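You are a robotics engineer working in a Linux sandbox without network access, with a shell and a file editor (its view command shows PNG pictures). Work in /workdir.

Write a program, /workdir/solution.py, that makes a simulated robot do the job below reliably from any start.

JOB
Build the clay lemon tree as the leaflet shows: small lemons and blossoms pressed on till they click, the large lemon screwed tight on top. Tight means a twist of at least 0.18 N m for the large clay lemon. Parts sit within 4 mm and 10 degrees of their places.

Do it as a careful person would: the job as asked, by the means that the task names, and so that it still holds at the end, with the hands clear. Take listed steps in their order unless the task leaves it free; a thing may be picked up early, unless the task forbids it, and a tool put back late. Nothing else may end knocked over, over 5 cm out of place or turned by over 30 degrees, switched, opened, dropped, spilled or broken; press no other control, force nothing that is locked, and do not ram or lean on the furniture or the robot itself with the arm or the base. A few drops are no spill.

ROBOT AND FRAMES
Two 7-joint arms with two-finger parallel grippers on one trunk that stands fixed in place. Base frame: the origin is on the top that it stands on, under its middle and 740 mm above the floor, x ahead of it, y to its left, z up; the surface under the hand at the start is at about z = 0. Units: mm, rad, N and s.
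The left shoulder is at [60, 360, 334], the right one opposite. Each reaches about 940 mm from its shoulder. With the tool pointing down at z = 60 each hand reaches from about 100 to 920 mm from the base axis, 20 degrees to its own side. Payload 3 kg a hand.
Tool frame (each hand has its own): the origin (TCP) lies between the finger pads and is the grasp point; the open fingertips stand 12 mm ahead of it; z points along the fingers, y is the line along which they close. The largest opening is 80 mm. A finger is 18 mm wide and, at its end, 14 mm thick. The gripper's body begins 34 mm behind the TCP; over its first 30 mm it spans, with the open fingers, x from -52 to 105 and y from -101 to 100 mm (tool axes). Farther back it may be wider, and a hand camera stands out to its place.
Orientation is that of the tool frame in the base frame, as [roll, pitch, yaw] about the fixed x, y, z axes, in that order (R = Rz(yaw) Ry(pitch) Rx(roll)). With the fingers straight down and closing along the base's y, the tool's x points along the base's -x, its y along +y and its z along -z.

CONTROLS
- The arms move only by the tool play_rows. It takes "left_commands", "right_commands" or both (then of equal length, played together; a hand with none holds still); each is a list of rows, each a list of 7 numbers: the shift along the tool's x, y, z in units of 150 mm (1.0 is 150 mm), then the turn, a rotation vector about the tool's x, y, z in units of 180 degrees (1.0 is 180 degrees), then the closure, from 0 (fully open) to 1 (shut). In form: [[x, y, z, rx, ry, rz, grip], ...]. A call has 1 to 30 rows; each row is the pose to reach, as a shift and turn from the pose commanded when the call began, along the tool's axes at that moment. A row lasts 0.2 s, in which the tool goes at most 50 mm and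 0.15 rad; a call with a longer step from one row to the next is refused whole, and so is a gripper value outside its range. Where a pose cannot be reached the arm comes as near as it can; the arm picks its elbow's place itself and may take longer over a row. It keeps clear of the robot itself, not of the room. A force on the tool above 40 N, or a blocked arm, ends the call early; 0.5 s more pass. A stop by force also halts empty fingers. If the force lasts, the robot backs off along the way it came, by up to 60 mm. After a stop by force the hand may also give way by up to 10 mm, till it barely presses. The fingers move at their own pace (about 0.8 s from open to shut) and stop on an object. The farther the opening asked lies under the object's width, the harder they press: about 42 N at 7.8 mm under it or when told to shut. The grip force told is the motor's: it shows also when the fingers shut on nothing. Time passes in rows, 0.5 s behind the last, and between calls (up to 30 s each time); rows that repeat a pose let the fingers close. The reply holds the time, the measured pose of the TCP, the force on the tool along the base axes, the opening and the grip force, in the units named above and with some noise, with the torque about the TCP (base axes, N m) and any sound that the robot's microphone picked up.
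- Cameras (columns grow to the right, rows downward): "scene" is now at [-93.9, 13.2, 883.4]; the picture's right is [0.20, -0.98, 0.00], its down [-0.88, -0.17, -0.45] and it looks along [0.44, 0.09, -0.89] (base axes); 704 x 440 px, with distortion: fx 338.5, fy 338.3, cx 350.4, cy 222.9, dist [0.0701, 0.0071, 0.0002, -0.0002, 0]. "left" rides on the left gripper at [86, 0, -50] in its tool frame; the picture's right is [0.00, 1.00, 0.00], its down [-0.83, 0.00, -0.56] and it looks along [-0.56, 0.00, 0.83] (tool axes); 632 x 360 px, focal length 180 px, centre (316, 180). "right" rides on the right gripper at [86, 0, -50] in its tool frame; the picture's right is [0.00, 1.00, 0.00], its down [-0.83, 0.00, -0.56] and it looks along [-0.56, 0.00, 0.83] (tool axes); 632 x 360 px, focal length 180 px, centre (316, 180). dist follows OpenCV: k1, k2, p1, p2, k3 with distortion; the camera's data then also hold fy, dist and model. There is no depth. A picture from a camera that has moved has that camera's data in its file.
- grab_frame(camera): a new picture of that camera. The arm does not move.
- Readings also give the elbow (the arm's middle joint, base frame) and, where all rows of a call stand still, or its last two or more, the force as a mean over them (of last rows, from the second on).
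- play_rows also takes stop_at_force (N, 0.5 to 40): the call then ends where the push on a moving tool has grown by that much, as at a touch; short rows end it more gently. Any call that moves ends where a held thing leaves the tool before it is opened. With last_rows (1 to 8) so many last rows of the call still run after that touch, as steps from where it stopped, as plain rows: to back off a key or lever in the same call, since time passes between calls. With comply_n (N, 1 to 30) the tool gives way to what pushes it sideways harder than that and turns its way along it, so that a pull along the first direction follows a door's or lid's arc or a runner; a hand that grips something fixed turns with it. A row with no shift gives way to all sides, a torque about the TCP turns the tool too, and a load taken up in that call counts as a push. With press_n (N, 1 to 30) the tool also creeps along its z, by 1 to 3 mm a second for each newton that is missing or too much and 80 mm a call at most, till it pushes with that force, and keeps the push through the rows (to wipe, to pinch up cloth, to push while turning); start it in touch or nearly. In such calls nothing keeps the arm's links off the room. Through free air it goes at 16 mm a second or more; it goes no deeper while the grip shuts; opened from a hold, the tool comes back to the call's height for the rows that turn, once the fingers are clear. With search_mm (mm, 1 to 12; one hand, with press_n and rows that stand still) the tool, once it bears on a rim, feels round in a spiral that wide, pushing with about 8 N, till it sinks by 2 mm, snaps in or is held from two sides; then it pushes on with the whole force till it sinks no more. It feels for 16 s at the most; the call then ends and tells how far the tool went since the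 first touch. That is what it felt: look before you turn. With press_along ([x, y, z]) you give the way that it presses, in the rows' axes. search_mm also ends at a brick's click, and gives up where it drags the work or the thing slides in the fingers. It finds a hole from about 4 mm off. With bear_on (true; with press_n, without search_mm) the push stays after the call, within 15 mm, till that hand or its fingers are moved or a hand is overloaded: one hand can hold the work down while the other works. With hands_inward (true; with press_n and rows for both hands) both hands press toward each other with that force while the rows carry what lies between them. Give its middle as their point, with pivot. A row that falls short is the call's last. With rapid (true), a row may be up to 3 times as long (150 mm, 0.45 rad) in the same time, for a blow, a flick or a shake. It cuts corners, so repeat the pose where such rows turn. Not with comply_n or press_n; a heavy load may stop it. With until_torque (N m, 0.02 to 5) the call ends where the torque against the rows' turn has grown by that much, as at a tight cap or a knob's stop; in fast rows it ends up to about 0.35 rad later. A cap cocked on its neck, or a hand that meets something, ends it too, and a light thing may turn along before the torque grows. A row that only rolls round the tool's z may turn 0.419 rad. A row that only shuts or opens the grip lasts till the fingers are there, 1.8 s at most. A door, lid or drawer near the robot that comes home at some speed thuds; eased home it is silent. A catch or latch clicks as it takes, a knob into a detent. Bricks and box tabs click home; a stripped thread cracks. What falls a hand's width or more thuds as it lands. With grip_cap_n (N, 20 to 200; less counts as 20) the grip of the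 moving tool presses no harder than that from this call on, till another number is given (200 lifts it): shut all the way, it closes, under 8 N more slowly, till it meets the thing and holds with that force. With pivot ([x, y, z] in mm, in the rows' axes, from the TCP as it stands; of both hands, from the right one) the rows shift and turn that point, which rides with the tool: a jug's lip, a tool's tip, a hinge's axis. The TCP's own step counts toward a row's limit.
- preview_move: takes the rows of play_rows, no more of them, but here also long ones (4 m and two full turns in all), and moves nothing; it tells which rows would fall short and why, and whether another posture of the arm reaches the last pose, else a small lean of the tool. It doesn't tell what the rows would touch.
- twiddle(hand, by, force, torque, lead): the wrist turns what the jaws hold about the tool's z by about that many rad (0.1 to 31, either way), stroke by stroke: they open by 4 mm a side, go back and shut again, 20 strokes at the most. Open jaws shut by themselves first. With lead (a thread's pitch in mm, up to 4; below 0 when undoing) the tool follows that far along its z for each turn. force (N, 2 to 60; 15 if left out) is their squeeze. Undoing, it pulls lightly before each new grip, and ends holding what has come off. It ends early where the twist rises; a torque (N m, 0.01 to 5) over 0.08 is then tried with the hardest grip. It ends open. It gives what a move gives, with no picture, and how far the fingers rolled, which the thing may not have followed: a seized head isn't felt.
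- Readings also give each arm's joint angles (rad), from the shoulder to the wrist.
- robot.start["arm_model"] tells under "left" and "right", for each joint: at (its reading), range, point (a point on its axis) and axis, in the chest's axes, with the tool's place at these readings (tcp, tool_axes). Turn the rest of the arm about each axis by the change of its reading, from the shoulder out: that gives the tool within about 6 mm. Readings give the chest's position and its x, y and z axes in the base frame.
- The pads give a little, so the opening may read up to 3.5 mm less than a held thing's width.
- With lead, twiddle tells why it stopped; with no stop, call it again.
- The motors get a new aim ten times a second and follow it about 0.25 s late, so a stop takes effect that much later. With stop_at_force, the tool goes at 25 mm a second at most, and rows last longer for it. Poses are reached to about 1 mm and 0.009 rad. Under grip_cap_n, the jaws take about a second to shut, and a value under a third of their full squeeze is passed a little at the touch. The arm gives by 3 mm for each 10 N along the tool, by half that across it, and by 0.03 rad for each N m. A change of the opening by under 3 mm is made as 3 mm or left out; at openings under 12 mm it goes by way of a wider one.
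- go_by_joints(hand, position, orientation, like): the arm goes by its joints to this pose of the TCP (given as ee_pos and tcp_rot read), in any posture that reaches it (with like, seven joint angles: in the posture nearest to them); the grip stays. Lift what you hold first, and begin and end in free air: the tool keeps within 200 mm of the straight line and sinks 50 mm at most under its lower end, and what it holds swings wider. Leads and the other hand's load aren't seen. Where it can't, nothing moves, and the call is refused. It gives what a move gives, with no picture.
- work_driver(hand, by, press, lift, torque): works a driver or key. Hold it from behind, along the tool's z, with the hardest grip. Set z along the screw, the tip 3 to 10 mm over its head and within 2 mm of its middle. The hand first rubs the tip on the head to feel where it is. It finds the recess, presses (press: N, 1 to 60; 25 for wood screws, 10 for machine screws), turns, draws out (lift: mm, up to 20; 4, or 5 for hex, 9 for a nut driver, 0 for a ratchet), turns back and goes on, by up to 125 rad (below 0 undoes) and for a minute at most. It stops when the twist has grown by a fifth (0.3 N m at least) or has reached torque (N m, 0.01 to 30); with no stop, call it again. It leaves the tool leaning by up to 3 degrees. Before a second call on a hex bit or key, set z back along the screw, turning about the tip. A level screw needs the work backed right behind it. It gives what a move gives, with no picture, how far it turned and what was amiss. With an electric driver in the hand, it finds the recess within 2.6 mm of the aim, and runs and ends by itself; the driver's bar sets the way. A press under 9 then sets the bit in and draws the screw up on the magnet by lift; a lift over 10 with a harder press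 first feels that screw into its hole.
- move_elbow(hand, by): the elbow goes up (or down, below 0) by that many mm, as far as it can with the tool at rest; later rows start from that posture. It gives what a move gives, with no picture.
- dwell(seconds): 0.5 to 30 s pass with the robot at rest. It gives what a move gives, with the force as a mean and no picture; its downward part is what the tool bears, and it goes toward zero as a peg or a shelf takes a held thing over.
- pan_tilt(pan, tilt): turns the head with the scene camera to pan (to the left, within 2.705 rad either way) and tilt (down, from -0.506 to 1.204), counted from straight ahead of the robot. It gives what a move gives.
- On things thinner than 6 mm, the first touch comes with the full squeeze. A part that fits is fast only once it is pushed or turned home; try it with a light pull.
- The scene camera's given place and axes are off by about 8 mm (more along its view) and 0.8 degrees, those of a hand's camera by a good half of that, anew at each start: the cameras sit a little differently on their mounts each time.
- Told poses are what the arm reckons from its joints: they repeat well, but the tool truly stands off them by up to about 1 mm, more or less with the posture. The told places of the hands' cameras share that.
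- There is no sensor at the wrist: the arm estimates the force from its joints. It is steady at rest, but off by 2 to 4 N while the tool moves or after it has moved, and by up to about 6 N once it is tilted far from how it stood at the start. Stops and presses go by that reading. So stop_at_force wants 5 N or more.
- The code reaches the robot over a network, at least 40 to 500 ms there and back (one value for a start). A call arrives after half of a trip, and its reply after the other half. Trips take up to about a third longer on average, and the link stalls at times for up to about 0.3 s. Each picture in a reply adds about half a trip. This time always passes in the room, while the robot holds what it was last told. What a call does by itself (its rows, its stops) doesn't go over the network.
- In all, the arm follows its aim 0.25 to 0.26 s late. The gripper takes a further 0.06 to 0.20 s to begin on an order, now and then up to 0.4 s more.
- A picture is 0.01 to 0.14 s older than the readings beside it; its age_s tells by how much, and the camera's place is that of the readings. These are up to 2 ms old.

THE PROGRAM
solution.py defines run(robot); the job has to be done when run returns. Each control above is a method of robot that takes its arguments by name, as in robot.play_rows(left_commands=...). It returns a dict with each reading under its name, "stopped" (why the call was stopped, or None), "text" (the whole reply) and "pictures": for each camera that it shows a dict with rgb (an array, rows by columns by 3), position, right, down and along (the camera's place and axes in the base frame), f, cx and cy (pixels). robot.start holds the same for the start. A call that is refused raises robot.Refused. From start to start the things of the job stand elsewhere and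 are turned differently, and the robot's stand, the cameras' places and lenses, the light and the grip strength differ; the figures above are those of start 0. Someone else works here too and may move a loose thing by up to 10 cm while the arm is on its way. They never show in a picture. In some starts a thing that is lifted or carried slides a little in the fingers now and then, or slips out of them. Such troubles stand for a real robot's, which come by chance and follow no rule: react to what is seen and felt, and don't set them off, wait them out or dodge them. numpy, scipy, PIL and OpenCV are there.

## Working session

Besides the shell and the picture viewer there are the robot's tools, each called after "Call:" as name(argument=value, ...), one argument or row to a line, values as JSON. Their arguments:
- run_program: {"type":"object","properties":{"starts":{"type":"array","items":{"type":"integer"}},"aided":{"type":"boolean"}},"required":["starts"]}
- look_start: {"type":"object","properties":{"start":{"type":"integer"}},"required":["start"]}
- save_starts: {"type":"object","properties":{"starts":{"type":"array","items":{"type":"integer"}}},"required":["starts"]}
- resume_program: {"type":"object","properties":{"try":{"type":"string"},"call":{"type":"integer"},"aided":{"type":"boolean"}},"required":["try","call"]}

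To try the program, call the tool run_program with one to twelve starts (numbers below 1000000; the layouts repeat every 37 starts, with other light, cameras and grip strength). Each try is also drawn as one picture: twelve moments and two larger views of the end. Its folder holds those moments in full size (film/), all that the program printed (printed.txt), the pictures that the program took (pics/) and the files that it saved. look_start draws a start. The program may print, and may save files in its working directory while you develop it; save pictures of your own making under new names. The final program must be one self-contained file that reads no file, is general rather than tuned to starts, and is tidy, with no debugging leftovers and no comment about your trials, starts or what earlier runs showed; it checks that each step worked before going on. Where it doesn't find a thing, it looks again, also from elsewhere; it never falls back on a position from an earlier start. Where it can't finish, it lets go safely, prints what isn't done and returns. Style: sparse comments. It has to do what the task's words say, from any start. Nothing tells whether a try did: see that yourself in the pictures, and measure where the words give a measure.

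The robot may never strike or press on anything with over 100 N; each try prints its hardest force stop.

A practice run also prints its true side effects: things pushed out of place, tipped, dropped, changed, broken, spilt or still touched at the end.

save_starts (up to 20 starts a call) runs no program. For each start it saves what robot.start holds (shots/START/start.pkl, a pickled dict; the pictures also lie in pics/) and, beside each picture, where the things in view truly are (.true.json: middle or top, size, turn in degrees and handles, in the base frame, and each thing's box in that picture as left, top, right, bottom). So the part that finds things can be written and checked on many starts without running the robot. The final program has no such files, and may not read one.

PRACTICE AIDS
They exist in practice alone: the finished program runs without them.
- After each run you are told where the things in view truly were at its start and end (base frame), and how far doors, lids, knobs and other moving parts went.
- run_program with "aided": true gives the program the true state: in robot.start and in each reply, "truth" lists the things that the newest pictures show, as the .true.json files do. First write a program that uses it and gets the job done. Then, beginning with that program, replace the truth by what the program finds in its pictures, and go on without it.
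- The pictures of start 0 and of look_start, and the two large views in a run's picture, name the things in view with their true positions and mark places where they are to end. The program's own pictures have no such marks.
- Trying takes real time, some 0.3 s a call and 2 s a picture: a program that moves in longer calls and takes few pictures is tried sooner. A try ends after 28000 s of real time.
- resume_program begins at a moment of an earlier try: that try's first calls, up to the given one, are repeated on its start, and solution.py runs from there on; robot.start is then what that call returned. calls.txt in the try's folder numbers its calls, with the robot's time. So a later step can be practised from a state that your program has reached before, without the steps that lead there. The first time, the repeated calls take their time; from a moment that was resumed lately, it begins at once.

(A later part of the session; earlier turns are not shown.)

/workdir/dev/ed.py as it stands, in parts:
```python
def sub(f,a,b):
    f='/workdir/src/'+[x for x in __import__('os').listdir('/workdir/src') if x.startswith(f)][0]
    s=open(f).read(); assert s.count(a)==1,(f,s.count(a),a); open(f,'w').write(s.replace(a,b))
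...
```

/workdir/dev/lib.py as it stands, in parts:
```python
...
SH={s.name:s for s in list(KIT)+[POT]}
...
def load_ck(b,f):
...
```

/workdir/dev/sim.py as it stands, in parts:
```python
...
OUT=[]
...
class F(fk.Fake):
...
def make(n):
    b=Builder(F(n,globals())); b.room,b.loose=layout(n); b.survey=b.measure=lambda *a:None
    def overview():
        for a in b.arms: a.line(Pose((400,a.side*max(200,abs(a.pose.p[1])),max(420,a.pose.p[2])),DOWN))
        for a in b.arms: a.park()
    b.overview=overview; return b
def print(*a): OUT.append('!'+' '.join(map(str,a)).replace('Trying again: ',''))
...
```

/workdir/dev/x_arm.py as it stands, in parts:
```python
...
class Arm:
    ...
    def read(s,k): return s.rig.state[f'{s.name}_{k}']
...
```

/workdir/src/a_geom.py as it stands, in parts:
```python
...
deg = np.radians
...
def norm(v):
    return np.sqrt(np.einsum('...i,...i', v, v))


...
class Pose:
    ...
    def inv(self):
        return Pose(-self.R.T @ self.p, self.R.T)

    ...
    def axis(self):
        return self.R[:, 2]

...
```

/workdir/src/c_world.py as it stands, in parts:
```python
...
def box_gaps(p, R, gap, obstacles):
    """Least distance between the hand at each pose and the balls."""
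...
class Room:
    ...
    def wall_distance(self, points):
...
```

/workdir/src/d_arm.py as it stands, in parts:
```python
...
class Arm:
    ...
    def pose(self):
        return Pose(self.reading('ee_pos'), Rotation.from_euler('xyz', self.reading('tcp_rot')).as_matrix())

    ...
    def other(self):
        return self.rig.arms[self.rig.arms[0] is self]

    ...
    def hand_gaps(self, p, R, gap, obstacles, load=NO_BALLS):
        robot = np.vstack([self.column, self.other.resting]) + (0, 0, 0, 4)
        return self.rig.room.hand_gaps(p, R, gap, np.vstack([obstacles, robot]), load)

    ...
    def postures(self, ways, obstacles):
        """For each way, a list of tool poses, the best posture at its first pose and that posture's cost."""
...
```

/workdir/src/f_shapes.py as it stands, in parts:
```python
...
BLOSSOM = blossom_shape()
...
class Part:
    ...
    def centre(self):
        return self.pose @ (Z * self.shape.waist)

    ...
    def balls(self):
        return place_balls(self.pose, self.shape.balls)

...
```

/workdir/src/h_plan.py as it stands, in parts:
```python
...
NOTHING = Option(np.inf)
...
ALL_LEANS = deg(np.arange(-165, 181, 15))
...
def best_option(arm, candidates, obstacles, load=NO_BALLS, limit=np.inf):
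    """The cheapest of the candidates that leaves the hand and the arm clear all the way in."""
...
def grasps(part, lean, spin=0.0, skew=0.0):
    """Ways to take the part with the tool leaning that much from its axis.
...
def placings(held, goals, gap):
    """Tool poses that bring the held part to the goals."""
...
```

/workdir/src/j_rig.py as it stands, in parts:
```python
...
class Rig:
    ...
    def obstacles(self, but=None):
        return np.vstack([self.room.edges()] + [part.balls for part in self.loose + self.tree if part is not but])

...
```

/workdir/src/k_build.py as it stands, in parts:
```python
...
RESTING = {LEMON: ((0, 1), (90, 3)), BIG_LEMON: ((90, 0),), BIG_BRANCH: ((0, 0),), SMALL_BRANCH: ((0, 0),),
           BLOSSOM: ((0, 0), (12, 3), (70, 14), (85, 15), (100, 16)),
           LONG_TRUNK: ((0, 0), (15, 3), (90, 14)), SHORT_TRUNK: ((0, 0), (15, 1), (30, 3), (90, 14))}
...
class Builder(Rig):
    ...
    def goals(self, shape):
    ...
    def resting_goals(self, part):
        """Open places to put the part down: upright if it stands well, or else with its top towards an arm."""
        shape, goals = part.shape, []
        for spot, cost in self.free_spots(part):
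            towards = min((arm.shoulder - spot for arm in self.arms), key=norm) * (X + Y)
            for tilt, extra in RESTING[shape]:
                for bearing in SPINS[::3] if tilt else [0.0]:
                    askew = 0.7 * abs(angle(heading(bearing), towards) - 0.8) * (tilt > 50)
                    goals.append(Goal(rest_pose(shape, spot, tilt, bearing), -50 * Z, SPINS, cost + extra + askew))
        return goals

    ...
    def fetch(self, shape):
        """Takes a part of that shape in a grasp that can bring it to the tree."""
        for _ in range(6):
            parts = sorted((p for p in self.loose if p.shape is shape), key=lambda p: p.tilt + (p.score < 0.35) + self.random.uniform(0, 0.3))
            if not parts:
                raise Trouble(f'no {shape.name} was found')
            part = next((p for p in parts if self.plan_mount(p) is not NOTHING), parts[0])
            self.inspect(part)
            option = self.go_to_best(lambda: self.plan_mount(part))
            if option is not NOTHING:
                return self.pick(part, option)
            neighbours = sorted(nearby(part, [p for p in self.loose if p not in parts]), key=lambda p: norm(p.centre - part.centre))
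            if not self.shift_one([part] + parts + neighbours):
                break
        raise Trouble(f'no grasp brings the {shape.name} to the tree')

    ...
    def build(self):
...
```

```bash
cd /workdir; cat dev/t3.py; cat dev/lib.py; cat dev/fake.py; cat src/g_fit.py src/i_find.py
```

```text
__name__='x'; exec(open('/workdir/dev/sim.py').read()); del print
b=make(0); b.overview(); load_ck(b,'runs/025_start0/ck10.pkl'); p=[p for p in b.loose if p.shape is BLOSSOM][0]
print(p.pose.p,p.pose.axis,(level_frame(p.pose).R.T@p.pose.R)[:2,0])
obs=np.vstack([b.obstacles(p),p.balls-(0,0,0,4)])
for lean in ALL_LEANS:
  for skew in (0,deg(18)):
    g=grasps(p,lean,skew)
    if not g: continue
    a=b.arms[1]; P,R=np.array([c.tool.p for c in g]),np.array([c.tool.R for c in g])
    gp=np.array([a.hand_gaps(c.tool.p[None],c.tool.R[None],c.gap,obs)[0] for c in g]); k=gp.argmax()
    os_=[best_option(a,g,obs) for a in b.arms]; o=min(os_,key=lambda o:o.cost); pl=sh=None
    if o is not NOTHING:
        held=replace(p,pose=o.tool.inv()@o.part.pose); pl=best_option(o.arm,placings(held,b.goals(BLOSSOM),o.width+8),b.obstacles(p),held.balls).cost
        sh=best_option(o.arm,placings(held,b.resting_goals(p),o.width+8),b.obstacles(p),held.balls).cost
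    print(round(np.degrees(lean)),round(np.degrees(skew)),len(g),gp.max().round(1),g[k].tool.p.round(),g[k].tool.R[2].round(2),[round(o.cost,1) for o in os_],pl,sh)
import pickle,time,glob,sys,os,json
for _f in sorted(glob.glob('/workdir/src/*.py')): exec(compile(open(_f).read(),_f,'exec'))
MOUNT=Pose((86,0,-50),np.array([[0,-0.8269,-0.5624],[1,0,0],[0,-0.5624,0.8269]]))
_st=pickle.load(open('/workdir/shots/0/start.pkl','rb'))
CH={h:Chain(_st['arm_model'][h],Pose(_st['chest position'],np.array(_st['chest axes']).T)) for h in('left','right')}
def bodyballs(h,q):
    sd=1 if h=='left' else -1; p,R,pts,ax=CH[h].forward(q); sh=CH[h].points[0]
    return np.vstack([balls(link_points(pts,ax,sd)[0],LINK_RADII),chain_of_balls(sh*(X+Y)+Z*20,sh,62,45)])
def loadview(f,corr=None,bal=None):
    d=pickle.load(open(f,'rb')); v=View(d['pic']); h=d['hand']
    v.tool=v.told@MOUNT.inv(); v.gap=d['state'][h+'_finger_gap']; v.d=d
    v.fingers=hand_screens(v.tool,v.gap); v.screens=[ball_corners(b) for k in CH for b in bodyballs(k,d['state'][k+'_joint angles'])]
    v.adjust(corr or Pose(),np.ones(3) if bal is None else bal)
    return v
def overlay(shape,pose,v,S=5,pad=12,others=(),size=None):
    pts,n,col=outline(shape,pose,v,others)[:3]
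    allp=v.project(pose@np.vstack([p for _,p in shape.pieces]))
    x0,y0=np.clip(allp.min(0)-pad,0,(600,330)).astype(int); x1,y1=np.clip(allp.max(0)+pad,20,(632,360)).astype(int)
    x1=max(x1,x0+10);y1=max(y1,y0+10)
    if size: S=size/max(x1-x0,y1-y0)
    im=cv2.resize(v.rgb[y0:y1,x0:x1,::-1],None,fx=S,fy=S,interpolation=cv2.INTER_CUBIC)
    if len(pts):
        for u in v.project(pose@pts):
            cv2.circle(im,tuple(((u-(x0,y0)+.5)*S).astype(int).tolist()),1,(255,0,255),-1)
    return im
def sheet(ims,out,cols):
    H=max(i.shape[0] for i in ims);W=max(i.shape[1] for i in ims)
    ims=[cv2.copyMakeBorder(i,0,H-i.shape[0],0,W-i.shape[1],0) for i in ims]
    while len(ims)%cols: ims.append(np.zeros_like(ims[0]))
    cv2.imwrite(out,np.vstack([np.hstack(ims[i:i+cols]) for i in range(0,len(ims),cols)]))
def truth(n):
    seen={}
    for c in ('scene','left','right'):
        for t in json.load(open(f'/workdir/shots/{n%37}/pics/000_{c}.true.json'))['things']: seen[(t['name'],tuple(t['centre']))]=t
    return list(seen.values())
SURV={int(d.split('start')[1]):d for d in glob.glob('/workdir/runs/009_*')+glob.glob('/workdir/runs/010_*')}
def survey(n):
    c=f'/tmp/cal{n}.pkl'; cal=pickle.load(open(c,'rb')) if os.path.exists(c) else {}
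    out=[]
    for h in('left','right'):
        vs=[loadview(f) for f in sorted(glob.glob(f'{SURV[n]}/c_{h}?.pkl'))]
        if h not in cal: k,d=calibrate(vs); cal[h]=(k.p,k.R,d)
        b=white_balance(vs)
        for v in vs: v.adjust(Pose(*cal[h][:2]),b)
        out+=vs
    pickle.dump(cal,open(c,'wb')); return out
SH={s.name:s for s in list(KIT)+[POT]}
def lv(run,n):
    d=pickle.load(open(f'{run}/v/{n:03d}.pkl','rb')); p,R=d['told']
    v=View(dict(rgb=cv2.imread(f'{run}/v/{n:03d}.png')[...,::-1],f=d['f'],cx=d['centre'][0]+.5,cy=d['centre'][1]+.5,position=p,right=R[:,0],down=R[:,1],along=R[:,2]))
    v.fingers=d['fingers']; v.screens=[ball_corners(b) for k,q in zip(CH,d['qs']) for b in bodyballs(k,q)]+list(d['screens'])
    v.adjust(Pose(*d['corr']),d['bal']); v.d=d; v.tool=Pose(*d['tool']); v.parts={}; nb=0
    for k,name,p,R in d['parts']:
        if k=='board': sh=BOARDS[int(p[1]<0)]
        else: sh=SH[name]
        v.parts.setdefault(k,[]).append(Part(sh,Pose(p,R)))
    return v
def lsurvey(run,ids,last):
    ref={}
    for n in last: v=lv(run,n); ref[v.d['hand']]=v.d
    vs=[lv(run,n) for n in ids]
    for v in vs: r=ref[v.d['hand']]; v.adjust(Pose(*r['corr']),r['bal'])
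    return vs
def load_ck(b,f):
    d=pickle.load(open(f,'rb')); b.room=Room(); b.room.corner=d['corner']; b.loose,b.tree=[],[]
    for k,name,p,R,sc,seat in d['parts']:
        if k=='pot': b.room.pot=Part(POT,Pose(p,R),sc)
        elif k=='board': b.room.boards.append(Part(BOARDS[int(p[1]<d['corner'][1]-600)],Pose(p,R),sc))
        else: getattr(b,k).append(Part(SH[name],Pose(p,R),sc,(b.tree[seat[0]],seat[1]) if seat else (None,None)))
    for a,(p,R,bal) in zip(b.arms,d['arms']): a.correction,a.balance=Pose(p,R),bal
    return d
# offline stand-in for the robot: ideal kinematics, no contact. usage: python3 dev/fake.py START
import pickle,sys,os,runpy,numpy as np,copy
from scipy.spatial.transform import Rotation
class Fake:
    class Refused(Exception): pass
    def __init__(s,n,ns):
        s.ns=ns; s.start=pickle.load(open(f'/workdir/shots/{n}/start.pkl','rb')); s.st={k:v for k,v in s.start.items() if k not in('pictures','arm_model')}
        P=ns['Pose']; s.ch={h:ns['Chain'](s.start['arm_model'][h],P(s.start['chest position'],np.array(s.start['chest axes']).T)) for h in('left','right')}
        s.mount={h:s.pose(h).inv()@ns['View'](s.start['pictures'][h]).told for h in s.ch}; s.calls=0
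    def pose(s,h): return s.ns['Pose'](s.st[h+'_ee_pos'],Rotation.from_euler('xyz',s.st[h+'_tcp_rot']).as_matrix())
    def put(s,h,T,seed):
        q,ok=s.ch[h].inverse(T.p[None],T.R[None],[seed],20); p,R=s.ch[h].forward(q)[:2]
        s.st[h+'_joint angles']=q[0].tolist(); s.st[h+'_ee_pos']=p[0].round(1).tolist(); s.st[h+'_tcp_rot']=Rotation.from_matrix(R[0]).as_euler('xyz').tolist()
        if not ok[0]: print('FAKE: short',h,T.p.round())
    def out(s): s.calls+=1; return dict(s.st,stopped=None,text='',pictures={})
    def go_by_joints(s,hand,position,orientation,like):
        s.put(hand,s.ns['Pose'](position,Rotation.from_euler('xyz',orientation).as_matrix()),like); return s.out()
    def play_rows(s,left_commands=None,right_commands=None,**k):
        for h,rows in(('left',left_commands),('right',right_commands)):
            if rows:
                T=s.pose(h)
                for r in rows:
                    s.put(h,T@s.ns['Pose'](np.array(r[:3])*150,s.ns['turn'](np.array(r[3:6])*np.pi)),s.st[h+'_joint angles']); s.st[h+'_finger_gap']=max(80*(1-r[6]),22)
        return s.out()
    def grab_frame(s,camera):
        pic=dict(s.start['pictures'][camera])
        if camera!='scene':
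            c=s.pose(camera)@s.mount[camera]; pic.update(position=c.p,right=c.R[:,0],down=c.R[:,1],along=c.R[:,2])
        return {'pictures':{camera:pic}}
    def __getattr__(s,n): return lambda **k:s.out()
if __name__=='__main__':
    ns={'__name__':'sol'}; exec(compile(open('/workdir/solution.py').read(),'solution.py','exec'),ns)
    os.makedirs('/tmp/fake',exist_ok=True); os.chdir('/tmp/fake'); ns['run'](Fake(int(sys.argv[1]),ns))

# ---------------------------------------------------------------- fitting shapes to outlines

def ramp(x, low, high):
    return np.clip((x - low) / (high - low), 0, 1)


def colour_map(view, colour):
    """How much each pixel looks like the named colour, from 0 to 1."""
    if colour not in view.maps:
        image = cv2.GaussianBlur(view.rgb.astype(np.float32), (0, 0), 0.6) * view.balance.astype(np.float32)
        r, g, b = np.moveaxis(image, -1, 0)
        warm, tint = (r - g) / (g + 12), (g - b) / (g + 12)
        around = cv2.resize(cv2.medianBlur(cv2.dilate(view.rgb[::4, ::4, 1], np.ones((5, 5))), 9), g.shape[::-1])
        light = g / (around + 5.0)
        view.maps[colour] = np.float32({
            'yellow': lambda: ramp(tint, 0.30, 0.52) * ramp(warm, -0.12, -0.02) * ramp(warm, 0.5, 0.38) * ramp(g, 15, 35),
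            'green': lambda: ramp(-warm, 0.04, 0.18) * ramp(tint, -0.04, 0.06),
            'blue': lambda: ramp((b - r) / (b + 12), 0.15, 0.38),
            'brown': lambda: ramp(warm - 0.6 * tint, 0.0, 0.1) * ramp(light, 0.85, 0.6),
            'soil': lambda: ramp((b - r) / (b + 12), 0.3, 0.05),
            'wood': lambda: ramp(tint + warm, 0.1, 0.22) * ramp(tint, 0.5, 0.36) * ramp(light, 0.35, 0.55),
            'white': lambda: ramp(np.abs(tint + 0.03) + np.abs(warm), 0.26, 0.1) * ramp(light, 0.4, 0.95),
            'bright': lambda: ramp(np.abs(tint + 0.03) + np.abs(warm), 0.3, 0.16) * ramp(b / view.balance[2] / (cv2.medianBlur(view.rgb[..., 2], 41) + 3.0), 1.05, 1.2),
            'steel': lambda: ramp(np.abs(tint) + np.abs(warm), 0.3, 0.12),
            'dark': lambda: ramp(-np.log(light + 0.02), 0, 2.5),
        }[colour]())
    return view.maps[colour]


def sample(image, pixels):
    return cv2.remap(image, np.float32(pixels), None, cv2.INTER_LINEAR, borderMode=cv2.BORDER_REPLICATE)


def outline(shape, pose, view, others=()):
    """Points of the shape, in its own frame, where its outline can be seen, with their normals and colours."""
    drawn = [(colour, local, pose @ local) for colour, local in shape.pieces]
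    drawn += [(colour, None, other.pose @ local) for other in others for colour, local in other.shape.pieces]
    colours = np.array([colour for colour, _, _ in drawn] + [''])
    nearness = np.array([-norm(world.mean(0) - view.pose.p) for _, _, world in drawn] + [-np.inf])
    canvas = np.full(view.rgb.shape[:2], -1, np.int16)
    found = []
    for index in np.argsort(nearness[:-1]):
        _, local, world = drawn[index]
        if view.depth(world).min() < 15:
            continue
        pixels = view.project(world)
        hull = cv2.convexHull(np.float32(pixels), returnPoints=False)[:, 0]
        cv2.fillConvexPoly(canvas, np.int32(np.round(np.clip(pixels[hull], -4e3, 4e3) * 8)), int(index), shift=3)
        if local is not None:
            ring = np.append(hull, hull[0])
            sides = np.diff(pixels[ring], axis=0)
            length = np.concatenate([[0], np.cumsum(norm(sides))])
            at = np.linspace(0, length[-1], int(np.clip(length[-1] / 1.5, 8, 240)), endpoint=False)
            k = np.searchsorted(length, at, 'right') - 1
            part = ((at - length[k]) / (length[k + 1] - length[k]))[:, None]
            found.append((local[ring[k]] * (1 - part) + local[ring[k + 1]] * part, unit(sides[k, ::-1] * (1, -1)), np.full(len(k), index)))
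    if not found:
        return np.zeros((0, 3)), np.zeros((0, 2)), colours[:0]
    points, normals, owner = map(np.concatenate, zip(*found))
    pixels = view.project(pose @ points)
    keep = view.sees(pose @ points, pixels)
    points, normals, owner, pixels = points[keep], normals[keep], owner[keep], pixels[keep]
    inner, outer = (np.round(pixels + normals * step).astype(int)[:, ::-1].T for step in (-0.8, 1.8))
    within, beyond = canvas[tuple(inner)], canvas[tuple(outer)]
    keep = ((colours[within] == colours[owner]) | (nearness[within] < nearness[owner])) & (colours[beyond] != colours[owner])
    keep &= nearness[beyond] < nearness[owner] + 6
    return points[keep], normals[keep], colours[owner[keep]]


def find_edges(view, pixels, normals, colours, reach):
    """How far along its normal each outline point finds an edge of its colour, and how clear that edge is."""
    steps = np.arange(-reach - 2, reach + 2.01, 0.5)
    lines = pixels[:, None] + normals[:, None] * steps[:, None]
    rgb = sample(view.smooth, lines)
    slope = norm(rgb[:, 2:] - rgb[:, :-2]) / (rgb.mean((1, 2))[:, None] + 30)
    like = np.zeros(lines.shape[:2])
    for colour in set(colours):
        like[colours == colour] = sample(colour_map(view, colour), lines[colours == colour])
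    inner, outer = like[:, 1:-7], like[:, 7:-1]
    loose = np.isin(colours, ('white', 'steel', 'dark'))[:, None]
    fall = np.where(loose, inner * (1 - 0.6 * outer), inner - outer)
    here = slope[:, 3:-3]
    peak = (here >= slope[:, 2:-4]) & (here >= slope[:, 4:-2])
    strength = peak * np.maximum(fall, 0) * np.sqrt(np.minimum(here / 0.25, 2.5)) * ramp(here, 0.025, 0.07)
    best = np.argmax(strength * np.exp(-0.4 * (steps[4:-4] / reach) ** 2), 1)
    rows = np.arange(len(best))
    a, b, c = (slope[rows, best + k] for k in (2, 3, 4))
    shift = steps[4:-4][best] + 0.25 * np.clip((c - a) / np.maximum(2 * b - a - c, 1e-6), -1, 1)
    return shift, ramp(strength[rows, best], 0.05, 0.4)


def fit(part, views, shift, tilt, spin=1.0, reach=(5, 3, 1.5), others=()):
    """The part, moved till its outline lies on the edges in the views, with a score from 0 to 1.

    It is expected within about that shift (mm, by axis), tilt (rad, or sideways and up) and spin; edges are sought within the reach (mm).
    Each view may be off by a little, as the arm's own reckoning is.
    """
    shape, pose = part.shape, part.pose
    centre, level = Z * shape.waist, level_frame(pose).R
    scales = np.array([view.f / max(view.depth(part.centre), 30) for view in views])
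    offsets = np.zeros((len(views), 2))
    stiffness = np.diag(np.concatenate([np.full(6, 0.02), np.full(offsets.size, 8.0 if len(views) > 1 else 1e6)]))

    def strain(at):
        twist = level.T @ turn_of(at.R @ part.pose.R.T)
        return np.concatenate([(at @ centre - part.centre) / shift, twist[:2] / tilt, twist[2:] / spin])

    def pixels_of(at, points, k):
        return views[k].project(at @ points) + offsets[k] * scales[k]

    def misses(at):
        return np.concatenate([(pixels_of(at, points, k) * normals).sum(1) - edge for k, points, normals, edge, *_ in seen])

    def nudged(step):
        return pose.turned(step[:3] / 30, pose @ centre).moved(step[3:6])

    for distance in reach:
        seen = []
        for k, view in enumerate(views):
            points, normals, colours = outline(shape, pose, view, others)
            if len(points):
                pixels, width = pixels_of(pose, points, k), np.clip(np.round(distance * scales[k]), 2, 24)
                found, weight = find_edges(view, pixels, normals, colours, width)
                sway = np.zeros((len(points), offsets.size))
                sway[:, 2 * k:2 * k + 2] = normals * scales[k]
                seen.append((k, points, normals, (pixels * normals).sum(1) + found, weight, np.full(len(found), width), sway))
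        if not seen:
            return Part(shape, pose)
        weight, width, sway = (np.concatenate([s[k] for s in seen]) for k in (4, 5, 6))
        miss, off = misses(pose), strain(pose)
        trials = [nudged(step) for step in np.eye(6) * 0.05]
        J = np.column_stack([(misses(t) - miss) / 0.05 for t in trials] + [sway])
        K = np.column_stack([(strain(t) - off) / 0.05 for t in trials] + [np.zeros((6, offsets.size))])
        pull = K.T @ off + stiffness @ np.append(np.zeros(6), offsets)
        step = np.zeros(len(pull))
        for tolerance in (0.8, 0.45, 0.25, 0.25):
            trust = weight / (1 + ((miss + J @ step) / (width * tolerance)) ** 2) ** 2
            step = -np.linalg.solve(J.T * trust @ J + K.T @ K + stiffness, J.T * trust @ miss + pull)
        pose = nudged(step)
        offsets += step[6:].reshape(-1, 2)
    return Part(shape, pose, float(np.sum(weight * np.exp(-0.5 * (misses(pose) / 0.7) ** 2)) / (len(weight) + 10)))


# ---------------------------------------------------------------- finding things

CELL = 3.0
GRID = np.stack(np.meshgrid(np.arange(-180, 690, CELL), np.arange(-690, 690, CELL), [0.0], indexing='ij'), -1)[:, :, 0]


def white_balance(views):
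    """Gains that make the tiles of the table grey."""
    spots = GRID[75:215:3, 90:370:3]
    rgb = np.vstack([sample(cv2.blur(v.smooth, (3, 3)), v.project(spots))[v.sees(spots)] for v in views]) + 1
    tints = np.log(rgb / rgb[:, 1:2])
    mode = np.array([np.percentile(tints[:, 0], 35), 0, np.percentile(tints[:, 2], 65)])
    for width in np.linspace(0.08, 0.03, 12):
        mode = np.average(tints, 0, np.exp(-0.5 * (norm(tints - mode) / width) ** 2) + 1e-12)
    return np.exp(-mode)


def disc(radius):
    return cv2.getStructuringElement(cv2.MORPH_ELLIPSE, (2 * radius + 1,) * 2)


def mosaic(views, colour, z, inset=False, votes=0.7):
    """What that share of the views agree on at the cells of the plane z: the colour, or the mm to its nearest edge."""
    points, layers = GRID + Z * z, []
    for view in views:
        pixels = view.project(points)
        if inset:
            if (colour, inset) not in view.maps:
                mask = cv2.morphologyEx(np.uint8(colour_map(view, colour) > 0.4), cv2.MORPH_CLOSE, disc(1))
                view.maps[colour, inset] = cv2.distanceTransform(np.uint8(ndimage.binary_fill_holes(mask)), cv2.DIST_L2, 5)
            layer = sample(view.maps[colour, inset], pixels) * view.depth(points) / view.f
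        else:
            layer = sample(colour_map(view, colour), pixels)
        layers.append(np.where(view.sees(points, pixels), layer, np.inf))
    layers = np.sort(layers, 0)
    count = np.isfinite(layers).sum(0)
    rank = np.clip(count * (1 - votes), 0, len(views) - 1).astype(int)
    return np.float32(np.where(count >= min(2, len(views)), np.take_along_axis(layers, rank[None], 0)[0], 0))


def find_corner(views):
    """The near edge and the left edge of the tiled top."""
    tiles = mosaic(views, 'steel', 0.0) - 0.5
    x, y = GRID[:, 0, 0], GRID[0, :, 1]
    across = tiles[x < 100][:, (np.abs(y) > 90) & (np.abs(y) < 240)].mean(1)
    along = tiles[(x > 250) & (x < 550)][:, y > 330].mean(0)
    return np.array([x[np.cumsum(across).argmin()], y[y > 330][np.cumsum(along).argmax()], 0.0])


def best_match(views, shape, heights, yaws, allowed=True):
    """The level pose at which the shape, seen from above, best matches the mosaics of these colours."""
    half = int(norm(shape.half[:2]) / CELL) + 3
    layers = {colour: mosaic(views, colour, z) * allowed for colour, z in heights.items()}
    best = -np.inf, None
    for yaw in yaws:
        canvas = np.full((2 * half + 1,) * 2, -1, np.int16)
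        for index, (_, points) in enumerate(shape.pieces):
            cv2.fillConvexPoly(canvas, cv2.convexHull(np.int32((spun(points, yaw)[:, 1::-1] / CELL + half) * 8)), index, shift=3)
        colours = np.array([colour for colour, _ in shape.pieces] + [''])[canvas]
        score = 0
        for colour, layer in layers.items():
            wanted = np.uint8(colours == colour)
            score = score + cv2.filter2D(np.float32(layer), -1, 1.5 * wanted - 0.5 * cv2.dilate(wanted, disc(3)), borderType=cv2.BORDER_CONSTANT)
        if score.max() > best[0]:
            best = score.max(), Pose(GRID[np.unravel_index(score.argmax(), score.shape)], turn(Z * yaw))
    return best[1]


def find_pot(views, others=()):
    pose = best_match(views, POT, {'blue': POT_TOP}, deg(np.arange(0, 90, 5)), GRID[..., 0] > 100)
    return fit(Part(POT, pose), views, (8, 8, 0.5), 0.002, 0.2, (6, 4, 2, 1.5), others)


def find_boards(views, room):
    found = []
    for shape, side in zip(BOARDS, (1, -1)):
        allowed = (side * (GRID[..., 1] - room.corner[1] + 600) > 0) & (room.wall_distance(GRID + Z * BOARD_TOP) > 0)
        pose = best_match(views, shape, {'wood': BOARD_TOP}, deg(np.arange(-32, 33, 2)), allowed)
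        found.append(fit(Part(shape, pose), views, (6, 6, 0.2), 0.001, 0.05, (6, 4, 3)))
    return found


def rest_pose(shape, spot, tilt, bearing, share=0.5):
    """The part with that share of its height over the spot and its lowest point at the spot's height."""
    R = turn(Z * bearing) @ turn(Y * deg(tilt))
    return Pose(spot - R[:, 2] * shape.height * share * (X + Y) - Z * (shape.points @ R[2]).min(), R)


def nearby(part, others):
    return [other for other in others if norm(other.centre - part.centre) < 40 + part.shape.half.max() + other.shape.half.max()]


def identify(shape, spot, views, others=(), guesses=(), share=0.47):
    """The best fit among the ways in which the shape may rest on that spot."""
    guesses = list(guesses)
    for tilt in shape.tilts:
        if tilt % 180:
            bearings = np.arange(4 if tilt == 90 else 8) * np.pi / 4
        else:
            bearings = deg([0, 24, 48] if shape is BLOSSOM else [0])
        guesses += [rest_pose(shape, spot, tilt, bearing, share) for bearing in bearings]
    views = sorted((v for v in views if v.sees(spot + Z * 15)), key=lambda v: norm(v.pose.p - spot))[:7]
    others = nearby(Part(shape, guesses[0]), others)
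    rough = sorted((fit(Part(shape, pose), views[:4], (6, 6, 2), 0.25, 0.5, (7, 4), others) for pose in guesses), key=lambda p: -p.score)
    return max((fit(part, views, (4, 4, 1.5), 0.2, 0.5, (3, 2, 1.5), others) for part in rough[:4]), key=lambda p: p.score)


def settle(part, views, room, others):
    """The part resting flat on the table or a board, if it looks much the same that way."""
    shape, axis = part.shape, part.pose.axis
    tilt = deg(min(shape.tilts, key=lambda t: abs(deg(t) - part.tilt)))
    R = swing(axis, unit(axis * (X + Y)) * np.sin(tilt) + Z * np.cos(tilt)) @ part.pose.R
    lowest = (shape.points @ R[2]).min()
    pose = Pose((part.centre - R[:, 2] * shape.waist) * (X + Y) + Z * (room.floor(part.centre) - lowest), R)
    flat = fit(Part(shape, pose), views, (3, 3, 0.15), (0.2 if 0 < tilt < 3 else 0.002, 0.002), 0.2, (3, 2, 1.5), others)
    return flat if flat.score > part.score - 0.06 and angle(flat.pose.axis, axis) < 0.25 else part


# Colour, its heights, share of the views that show it, least radius, shapes, and where on them it lies.
SIGNS = [('yellow', (16, 24, 31), 0.7, 7.0, (LEMON, BIG_LEMON), 0.45), ('brown', (10, 20), 0.7, 4.0, TRUNKS, 0.5),
         ('bright', (12, 20, 29), 0.7, 4.5, (BLOSSOM,), 0.9), ('green', (8, 16), 0.3, 3.2, (BLOSSOM,), 0.25)]


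def overlap(a, b):
    return ball_gaps(a.balls[None, :, :3], a.balls[:, 3], b.balls)[0] < -7


def find_parts(views, room, wanted, known=()):
    """The known parts and the further ones that the views show, as many of each shape as are wanted."""
    found = list(known)

    def lacking(shape):
        return wanted[shape] - sum(part.shape is shape for part in found)

    x, y = GRID[..., 0], np.abs(GRID[..., 1]) - 360
    free = (room.distance(GRID + Z * 20) > 6) & (np.hypot(x - 60, y) > 72) & ((x > 92) | (np.abs(y) > 95))
    free &= (np.hypot(x - 10, y + 360) > 55) & (x > room.corner[0] + 12)
    for shape in (BIG_BRANCH, SMALL_BRANCH):
        if lacking(shape):
            pose = best_match(views, shape, {'green': 10, 'yellow': 18}, deg(np.arange(0, 90, 5)), free)
            branch = fit(Part(shape, pose.moved(Z * room.floor(pose.p))), views, (6, 6, 5), 0.1, 0.2, (7, 5, 3, 2, 1.5))
            if branch.score > 0.25:
                found.append(branch)
    taken = np.vstack([part.balls for part in found] + [balls(Z * 1e3, 0)])
    candidates = []
    for colour, heights, votes, least, shapes, share in SIGNS:
        shapes = [shape for shape in shapes if lacking(shape)]
        if not shapes:
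            continue
        strength = cv2.GaussianBlur(np.max([mosaic(views, colour, z, True, votes) for z in heights], 0), (0, 0), 0.7)
        peaks = free & (strength > least) & (strength < 4 * least) & (strength == cv2.dilate(strength, disc(4)))
        spots = [GRID[peaks][i] for i in np.argsort(-strength[peaks])]
        spots = [spot for spot in spots if (norm(taken[:, :2] - spot[:2]) - taken[:, 3]).min() > 5]
        for spot in spots[:sum(map(lacking, shapes)) + 6]:
            candidates += [identify(shape, spot + Z * room.floor(spot), views, share=share) for shape in shapes]
    for part in sorted(candidates, key=lambda p: -p.score):
        if lacking(part.shape) and part.score > 0.28 and not any(overlap(part, p) for p in found):
            found.append(part)
    return found
```

```bash
cd /workdir; cat > dev/dbg.py <<'E'
# run the planning sim; at the first 'no grasp' print why
__name__='x'; exec(open('/workdir/dev/sim.py').read()); import builtins; P=builtins.print
n=int(sys.argv[1]); b=make(n); f=f'/tmp/dbg{n}.pkl'
def dump(b,f,shape):
    pickle.dump(dict(corner=b.room.corner,shape=shape.name,arms=[(a.correction.p,a.correction.R,a.balance) for a in b.arms],
        parts=[(k,p.shape.name,p.pose.p,p.pose.R,p.score,(b.tree.index(p.seat[0]),p.seat[1]) if p.seat[0] else None) for k,ps in(('loose',b.loose),('tree',b.tree),('pot',[b.room.pot]),('board',b.room.boards)) for p in ps]),open(f,'wb'))
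if os.path.exists(f) and not os.environ.get('NEW'): b.overview(); shape=SH[load_ck(b,f)['shape']]
else:
    class Stop(Exception): pass
    _f=Builder.fetch
    def fetch(s,shape):
        try: return _f(s,shape)
        except Trouble: dump(s,f,shape); raise Stop(shape)
    Builder.fetch=fetch
    try: b.build(); P('ok',OUT); sys.exit()
    except Stop as e: shape=e.args[0]
    P(' '.join(OUT))
P('pot',b.room.pot.pose.p.round(),'tree',len(b.tree),'corner',b.room.corner.round())
for p in [p for p in b.loose if p.shape is shape]:
    P(p.shape.name,p.centre.round(),p.pose.axis.round(2),'near',[(o.shape.name,(o.centre-p.centre).round()[:2].tolist()) for o in b.loose if o is not p and norm(o.centre-p.centre)<70],'wall',b.room.wall_distance(p.centre[None]).round())
    obs=np.vstack([b.obstacles(p),p.balls-(0,0,0,4)])
    for lean in ALL_LEANS:
        g=grasps(p,lean)
        if not g: continue
        gp=np.array([[a.hand_gaps(c.tool.p[None],c.tool.R[None],c.gap,obs)[0] for c in g] for a in b.arms]).max(1)
        os_=[best_option(a,g,obs) for a in b.arms]; o=min(os_,key=lambda o:o.cost); pl=sh=-1
        if o is not NOTHING:
            held=replace(p,pose=o.tool.inv()@o.part.pose); pl=best_option(o.arm,placings(held,b.goals(shape),o.width+8),b.obstacles(p),held.balls).cost
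            sh=best_option(o.arm,placings(held,b.resting_goals(p),o.width+8),b.obstacles(p),held.balls).cost
        P('  ',round(np.degrees(lean)),len(g),gp.round(1),[round(float(o.cost),1) for o in os_],round(pl,1),round(sh,1))
E
cat /tmp/s1 /tmp/s2 | tail -n +10 | cut -c1-200 | grep -v "^[0-9]* ok"; pkill -f dev/sim.py; (python3 dev/dbg.py 2 > /tmp/d2 2>&1 &  python3 dev/dbg.py 28 > /tmp/d28 2>&1; wait); cat /tmp/d2 /tmp/d28
```

```text
3 FAILED 40s 200c sl88L90c17 [!the small lemon cannot be brought to its place in this grasp>90] sl84L60c10 !no grasp brings the blossom to the tree
6 FAILED 52s 310c !no grasp brings the small lemon to the tree
8 FAILED 54s 297c sl88L90c16 b68L60c16 sl84R75c12 !no grasp brings the small lemon to the tree
11 FAILED 60s 326c [ll88R-60c5>90] !no grasp brings the small lemon to the tree
FAKE: short left [245. 457. 157.]
20 FAILED 45s 204c [sl84R-75c8>90] !no grasp brings the blossom to the tree
lt1R0c3 [sl86R-75c9>90] [b3L-0c3>0] [sl87L75c9>90] lb0R-0c2 sl3L0c0 sl3L-0c0 sl82L60c4 sl88L-90c12 [!the small lemon cannot be brought to its place in this grasp>90] sl84R-60c9 b1L-15c4 b2L-0c1 b3L-0c2 b0L-0c4 lt1L60c4 sb0R-0c2 sl90R75c6 sl90L-45c5 sl90L-60c6
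pot [308.  24.  -0.] tree 15 corner [-105.  648.    0.]
small lemon [ 185. -353.   17.] [-0.89  0.42 -0.16] near [] wall [181.]
   -165 36 [-59.7 -59.7] [inf, inf] -1 -1
   -150 108 [-25.5 -25.5] [inf, inf] -1 -1
   -135 108 [0.2 0.2] [inf, inf] -1 -1
   -120 108 [-4.6 -4.6] [inf, inf] -1 -1
   -105 108 [-11.9 -11.9] [inf, inf] -1 -1
   -90 108 [-28.3 -28.3] [inf, inf] -1 -1
   -75 108 [-48.9 -48.9] [inf, inf] -1 -1
   -60 108 [-72.1 -72.1] [inf, inf] -1 -1
   -45 108 [-96.3 -96.3] [inf, inf] -1 -1
   45 108 [-96.3 -96.3] [inf, inf] -1 -1
   60 108 [-72.1 -72.1] [inf, inf] -1 -1
   75 108 [-48.9 -48.9] [inf, inf] -1 -1
   90 108 [-28.3 -28.3] [inf, inf] -1 -1
   105 108 [-11.9 -11.9] [inf, inf] -1 -1
   120 108 [-5.1 -5.1] [inf, inf] -1 -1
   135 108 [-5.5 -5.5] [inf, inf] -1 -1
   150 108 [1.9 1.9] [inf, 11.0] inf inf
   165 36 [-9. -9.] [inf, inf] -1 -1
lt1L15c4 lb0R0c2 sl4L0c2 sl5L-0c5 sl6L0c5 sl2L15c5 b1L-0c1 b4L-0c2 b0R-0c3
pot [237.  27.  -1.] tree 9 corner [-153.  651.    0.]
blossom [ 168. -326.   30.] [0.03 0.02 1.  ] near [] wall [205.]
   -60 120 [-36.5 -36.5] [inf, inf] -1 -1
   -45 120 [-8.9 -8.9] [inf, inf] -1 -1
   -30 120 [-0.1 -0.1] [inf, inf] -1 -1
   -15 120 [-19.8 -19.8] [inf, inf] -1 -1
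   0 120 [-34.2 -34.2] [inf, inf] -1 -1
   15 120 [-36.2 -36.2] [inf, inf] -1 -1
   30 120 [-18.6 -18.6] [inf, inf] -1 -1
   45 120 [0.1 0.1] [inf, inf] -1 -1
   60 120 [-0.1 -0.1] [inf, inf] -1 -1
```

```bash
cd /workdir; cat dev/ed.py; python3 - <<'E'
exec(open('dev/ed.py').read())
sub('d',"robot = np.vstack([self.column, self.other.resting]) + (0, 0, 0, 4)","robot = np.vstack([self.column - (0, 0, 0, 2), self.other.resting + (0, 0, 0, 4)])")
sub('k',"for tilt, extra in RESTING[shape]:","for tilt, extra in RESTING[shape] + ((np.degrees(part.tilt), 18),) * (not shape.pegs):")
s=open('dev/dbg.py').read()
s=s[:s.index("    for lean in ALL_LEANS:")]+'''    for lean,skew in itertools.product(ALL_LEANS,deg(eval(os.environ.get('SK','[0]')))):
        g=grasps(p,lean,0,skew)
        if not g: continue
        a=b.arms[0]; G=np.array([[b.room.hand_gaps(c.tool.p[None],c.tool.R[None],c.gap,balls(Z*2e3,0))[0]]+[box_gaps(c.tool.p[None],c.tool.R[None],c.gap,o)[0] for o in(np.vstack([k.column for k in b.arms])-(0,0,0,2),b.obstacles(p),p.balls-(0,0,0,4))] for c in g]); gp=G[G.min(1).argmax()]
        if gp.min()<-8: continue
        os_=[best_option(a,g,obs) for a in b.arms]; o=min(os_,key=lambda o:o.cost); pl=sh=-1
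        if o is not NOTHING:
            held=replace(p,pose=o.tool.inv()@o.part.pose); pl=best_option(o.arm,placings(held,b.goals(shape),o.width+8),b.obstacles(p),held.balls).cost
            sh=best_option(o.arm,placings(held,b.resting_goals(p),o.width+8),b.obstacles(p),held.balls).cost
        P('  ',round(np.degrees(lean)),round(np.degrees(skew)),'room/robot/obst/self',np.minimum(gp,99).round().astype(int),[round(float(o.cost),1) for o in os_],'mount',round(pl,1),'shift',round(sh,1))
'''
open('dev/dbg.py','w').write(s)
E
(SK=[0,30,-30] python3 dev/dbg.py 2 > /tmp/d2 2>&1 &  python3 dev/dbg.py 28 > /tmp/d28 2>&1; wait); cat /tmp/d2 /tmp/d28
```

```text
def sub(f,a,b):
    f='/workdir/src/'+[x for x in __import__('os').listdir('/workdir/src') if x.startswith(f)][0]
    s=open(f).read(); assert s.count(a)==1,(f,s.count(a),a); open(f,'w').write(s.replace(a,b))
def between(f,a,b,new):
    f='/workdir/src/'+[x for x in __import__('os').listdir('/workdir/src') if x.startswith(f)][0]
    s=open(f).read(); assert s.count(a)==1,(f,s.count(a),a); i=s.index(a); j=s.index(b,i+1) if b else len(s); open(f,'w').write(s[:i]+new+s[j:])
pot [308.  24.  -0.] tree 15 corner [-105.  648.    0.]
small lemon [ 185. -353.   17.] [-0.89  0.42 -0.16] near [] wall [181.]
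   -135 0 room/robot/obst/self [ 0  9 26  8] [inf, inf] mount -1 shift -1
   -135 30 room/robot/obst/self [-3 16  6  7] [inf, inf] mount -1 shift -1
   -120 0 room/robot/obst/self [-3  1 22  6] [inf, inf] mount -1 shift -1
   -120 30 room/robot/obst/self [ 1 -1 20 12] [inf, inf] mount -1 shift -1
   -105 0 room/robot/obst/self [-7 -6  0 12] [inf, inf] mount -1 shift -1
   105 0 room/robot/obst/self [-7 -6  0 12] [inf, inf] mount -1 shift -1
   120 0 room/robot/obst/self [-5  2  7  6] [inf, inf] mount -1 shift -1
   135 0 room/robot/obst/self [-4  0 11  6] [inf, inf] mount -1 shift -1
   135 30 room/robot/obst/self [-6 -7 30 13] [inf, inf] mount -1 shift -1
   150 0 room/robot/obst/self [ 2 10 21 12] [inf, 11.0] mount inf shift 6.9
   150 30 room/robot/obst/self [ 2 16 13 12] [8.1, 11.3] mount inf shift 22.0
pot [237.  27.  -1.] tree 9 corner [-153.  651.    0.]
blossom [ 168. -326.   30.] [0.03 0.02 1.  ] near [] wall [205.]
   -30 0 room/robot/obst/self [12  6  3  6] [inf, inf] mount -1 shift -1
   45 0 room/robot/obst/self [12  6  1  6] [inf, inf] mount -1 shift -1
   60 0 room/robot/obst/self [ 0 16  1 12] [inf, inf] mount -1 shift -1
```

```bash
cd /workdir; cat > /tmp/x.py <<'E'
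__name__='x'; exec(open('/workdir/dev/sim.py').read()); del print
b=make(28); b.overview(); load_ck(b,'/tmp/dbg28.pkl'); p=[p for p in b.loose if p.shape is BLOSSOM][0]
print([(o.shape.name,o.centre.round()) for o in b.loose])
obs=np.vstack([b.obstacles(p),p.balls-(0,0,0,4)])
for lean in deg([-45,-30,-15,0,15,30,45,60]):
  for spin in deg([0,18]):
    g=grasps(p,lean,spin); a=b.arms[0]
    G=np.array([[a.hand_gaps((c.tool.p-c.way*s)[None],c.tool.R[None],c.gap,obs)[0] for s in (0,.2,.4,.7,1)] for c in g])
    for k in np.argsort(-G.min(1))[:1]:
        c=g[k]; o=b.obstacles(p); d=[box_gaps(c.tool.p[None],c.tool.R[None],c.gap,x[None])[0] for x in o]
        print(np.degrees(lean).round(),np.degrees(spin).round(),G[k].round(1),c.tool.axis.round(2),c.gap,o[np.argmin(d)].round(),[a.postures([[c.above,c.tool]],obs)[1].round(1) for a in b.arms])
E
python3 /tmp/x.py
```

```text
[('small branch', array([ 400., -321.,   23.])), ('large lemon', array([ -9., 174.,  22.])), ('small lemon', array([ 278., -178.,   29.])), ('small lemon', array([ 336., -178.,   29.])), ('long trunk piece', array([174., 376.,  26.])), ('small lemon', array([ 220., -178.,   28.])), ('small lemon', array([ 358., -107.,   25.])), ('short trunk piece', array([281., 461.,   9.])), ('blossom', array([ 168., -326.,   30.]))]
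-45.0 0.0 [-8.9 -8.6 -8.5 -8.5 -8.2] [-0.69  0.21 -0.69] 37 [ 162. -295.   17.    3.] [array([0.8]), array([inf])]
-45.0 18.0 [-14.7 -14.9 -14.7 -13.7 -13.2] [-0.59  0.41 -0.69] 33 [ 162. -295.   17.    3.] [array([inf]), array([inf])]
-30.0 0.0 [-0.1  1.8  4.8  7.4  7.7] [-0.5  -0.17 -0.85] 44 [ 162. -295.   17.    3.] [array([0.9]), array([inf])]
-30.0 18.0 [-3.8 -1.7 -0.4 -0.4 -0.1] [-0.53 -0.01 -0.85] 44 [ 162. -295.   17.    3.] [array([1.2]), array([inf])]
-15.0 0.0 [-19.8 -18.1 -15.3  -9.1  -1. ] [-0.28 -0.1  -0.96] 44 [ 162. -295.   17.    3.] [array([2.4]), array([inf])]
-15.0 18.0 [-23.  -21.2 -18.2 -11.8  -3.4] [-0.29 -0.02 -0.96] 44 [ 162. -295.   17.    3.] [array([inf]), array([inf])]
0.0 0.0 [-34.2 -34.1 -32.4 -27.4 -19.9] [-0.03 -0.02 -1.  ] 33 [ 162. -295.   17.    3.] [array([inf]), array([inf])]
0.0 18.0 [-39.4 -39.  -37.  -31.3 -23. ] [-0.03 -0.02 -1.  ] 33 [ 162. -295.   17.    3.] [array([inf]), array([inf])]
15.0 0.0 [-36.2 -31.1 -25.2 -15.1  -9.3] [-0.18 -0.23 -0.96] 37 [ 162. -295.   17.    3.] [array([3.]), array([inf])]
15.0 18.0 [-41.1 -39.5 -38.6 -34.4 -27.4] [-0.24  0.14 -0.96] 37 [ 162. -295.   17.    3.] [array([inf]), array([inf])]
30.0 0.0 [-18.6 -12.7  -9.8  -9.7  -9.3] [-0.32 -0.42 -0.85] 37 [ 162. -295.   17.    3.] [array([4.4]), array([inf])]
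30.0 18.0 [-26.4 -27.  -26.3 -22.8 -16.8] [-0.43  0.28 -0.86] 37 [ 162. -295.   17.    3.] [array([3.2]), array([inf])]
45.0 0.0 [0.1 5.8 7.6 7.5 7.7] [-0.7  -0.23 -0.68] 37 [ 162. -295.   17.    3.] [array([0.6]), array([inf])]
45.0 18.0 [0.4 0.5 0.5 0.4 0.5] [-0.73 -0.01 -0.68] 44 [ 162. -295.   17.    3.] [array([0.6]), array([inf])]
60.0 0.0 [-0.1  8.7  9.   8.8  8.9] [-0.84 -0.27 -0.47] 37 [ 162. -295.   17.    3.] [array([0.6]), array([2.8])]
60.0 18.0 [0.  1.8 1.9 1.7 1.8] [-0.88 -0.01 -0.47] 44 [ 162. -295.   17.    3.] [array([0.6]), array([3.1])]
```

```bash
cd /workdir; (for n in 3 6 8; do SK=[0,30,-30] python3 dev/dbg.py $n > /tmp/d$n 2>&1; done & for n in 11 20; do python3 dev/dbg.py $n > /tmp/d$n 2>&1; done; wait); for n in 3 6 8 11 20; do echo "== $n"; cut -c1-330 /tmp/d$n; done
```

```text
== 3
lt0R0c1 lb0R0c2 sl0L0c1 sl0L0c1 sl0R0c3 sl88L90c17 [!the small lemon cannot be brought to its place in this grasp>90] sl84L60c10 b0L0c2 b0L0c1 b0L0c2
pot [319.  41.   0.] tree 9 corner [-102.  650.    0.]
blossom [209. -66.  13.] [ 0.62 -0.69  0.37] near [] wall [243.]
   -90 30 room/robot/obst/self [-4  8 -2 10] [inf, inf] mount -1 shift -1
   -75 30 room/robot/obst/self [-4 23 -4  9] [inf, inf] mount -1 shift -1
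   -75 -30 room/robot/obst/self [-1 37 -8 13] [inf, inf] mount -1 shift -1
   -60 0 room/robot/obst/self [-7 37 -1  6] [inf, inf] mount -1 shift -1
   -60 30 room/robot/obst/self [-7 53 -1  7] [inf, inf] mount -1 shift -1
   -60 -30 room/robot/obst/self [-6 54 -6 13] [inf, inf] mount -1 shift -1
   -45 30 room/robot/obst/self [-8 80 -7  6] [inf, inf] mount -1 shift -1
   -45 -30 room/robot/obst/self [ 4 69  7 13] [inf, inf] mount -1 shift -1
   -30 -30 room/robot/obst/self [ 2 80 10 13] [6.5, 9.6] mount inf shift 19.2
   -15 -30 room/robot/obst/self [-7 64 -3  8] [inf, inf] mount -1 shift -1
   45 30 room/robot/obst/self [-8 99 -7  6] [inf, inf] mount -1 shift -1
   45 -30 room/robot/obst/self [ 4 70  7  9] [inf, inf] mount -1 shift -1
   60 0 room/robot/obst/self [-7 73 -1  6] [inf, inf] mount -1 shift -1
   60 30 room/robot/obst/self [-7 99 -1  7] [inf, inf] mount -1 shift -1
   60 -30 room/robot/obst/self [-4 78 -4 12] [inf, inf] mount -1 shift -1
   75 30 room/robot/obst/self [-4 99 -4  9] [inf, inf] mount -1 shift -1
   75 -30 room/robot/obst/self [-1 37 -8 13] [inf, inf] mount -1 shift -1
   90 30 room/robot/obst/self [-4 41 -2 10] [inf, inf] mount -1 shift -1
   105 30 room/robot/obst/self [-4  9 17  8] [inf, inf] mount -1 shift -1
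== 6
ok ['lt0L45c3', 'lb0R0c2', 'sl0R0c3', 'sl0L0c1', 'sl0L0c2', 'sl0L0c3', 'b0R0c1', 'b0L0c1', 'b0L0c4', 'b0L0c4', 'lt0R-15c2', 'sb0R0c2', 'sl84R-60c5', 'sl88L-60c8', 'sl98L90c8', '[sl88L45c33>88]', 'sl88R-45c5', 'st0R0c4', 'll88R60c4']
== 8
lt0R-15c4 lb0R0c2 sl0L0c0 sl0L0c0 sl0L0c1 sl88L90c16 b0L0c1 b0L0c1 b0L-15c3 b68L60c16 lt0R15c3 sb0L0c1 sl84R75c12 sl84L-75c7 sl98L-45c5
pot [369.  59.   0.] tree 15 corner [-102.  650.    0.]
small lemon [ 157. -323.   15.] [-0.79  0.61  0.03] near [] wall [209.]
== 11
lt0R-15c3 [ll88R-60c5>90] lb0L15c2 sl0L0c1 sl0L0c0 sl0R0c3 sl0L0c3 b0L0c1 b0L0c2 b0L0c3 b0L0c7 lt0R-15c2 sb0L0c3 sl88R-45c6 sl90L60c7 sl98L-45c5
pot [287.  55.   0.] tree 15 corner [-102.  650.    0.]
small lemon [ 169. -338.   15.] [ 0.95 -0.3   0.03] near [] wall [194.]
   -60 0 room/robot/obst/self [-5 -4 -2  8] [inf, inf] mount -1 shift -1
   -45 0 room/robot/obst/self [-1 -3  4  6] [inf, inf] mount -1 shift -1
   -30 0 room/robot/obst/self [ 0 -1  6  6] [inf, inf] mount -1 shift -1
   60 0 room/robot/obst/self [ 0 -3  6  6] [inf, inf] mount -1 shift -1
== 20
lt0R0c1 [sl84R-75c8>90] lb0L0c3 sl0L0c0 sl0R0c2 sl0R30c4 sl0L0c0 b0L-15c3 b0L0c1 b0L0c1
pot [ 428. -109.    0.] tree 9 corner [-52. 525.   0.]
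blossom [ 229. -331.   13.] [0.9  0.24 0.36] near [] wall [268.]
   -60 0 room/robot/obst/self [-7 -6 -3  6] [inf, inf] mount -1 shift -1
   -45 0 room/robot/obst/self [-2  4  8 12] [inf, inf] mount -1 shift -1
   -30 0 room/robot/obst/self [-3 28  2  6] [inf, inf] mount -1 shift -1
   -15 0 room/robot/obst/self [-6 66 -3 12] [inf, inf] mount -1 shift -1
   45 0 room/robot/obst/self [-2 52  8 12] [inf, inf] mount -1 shift -1
   60 0 room/robot/obst/self [-1 33 11 12] [inf, inf] mount -1 shift -1
   75 0 room/robot/obst/self [ 2 15 12 12] [inf, inf] mount -1 shift -1
```

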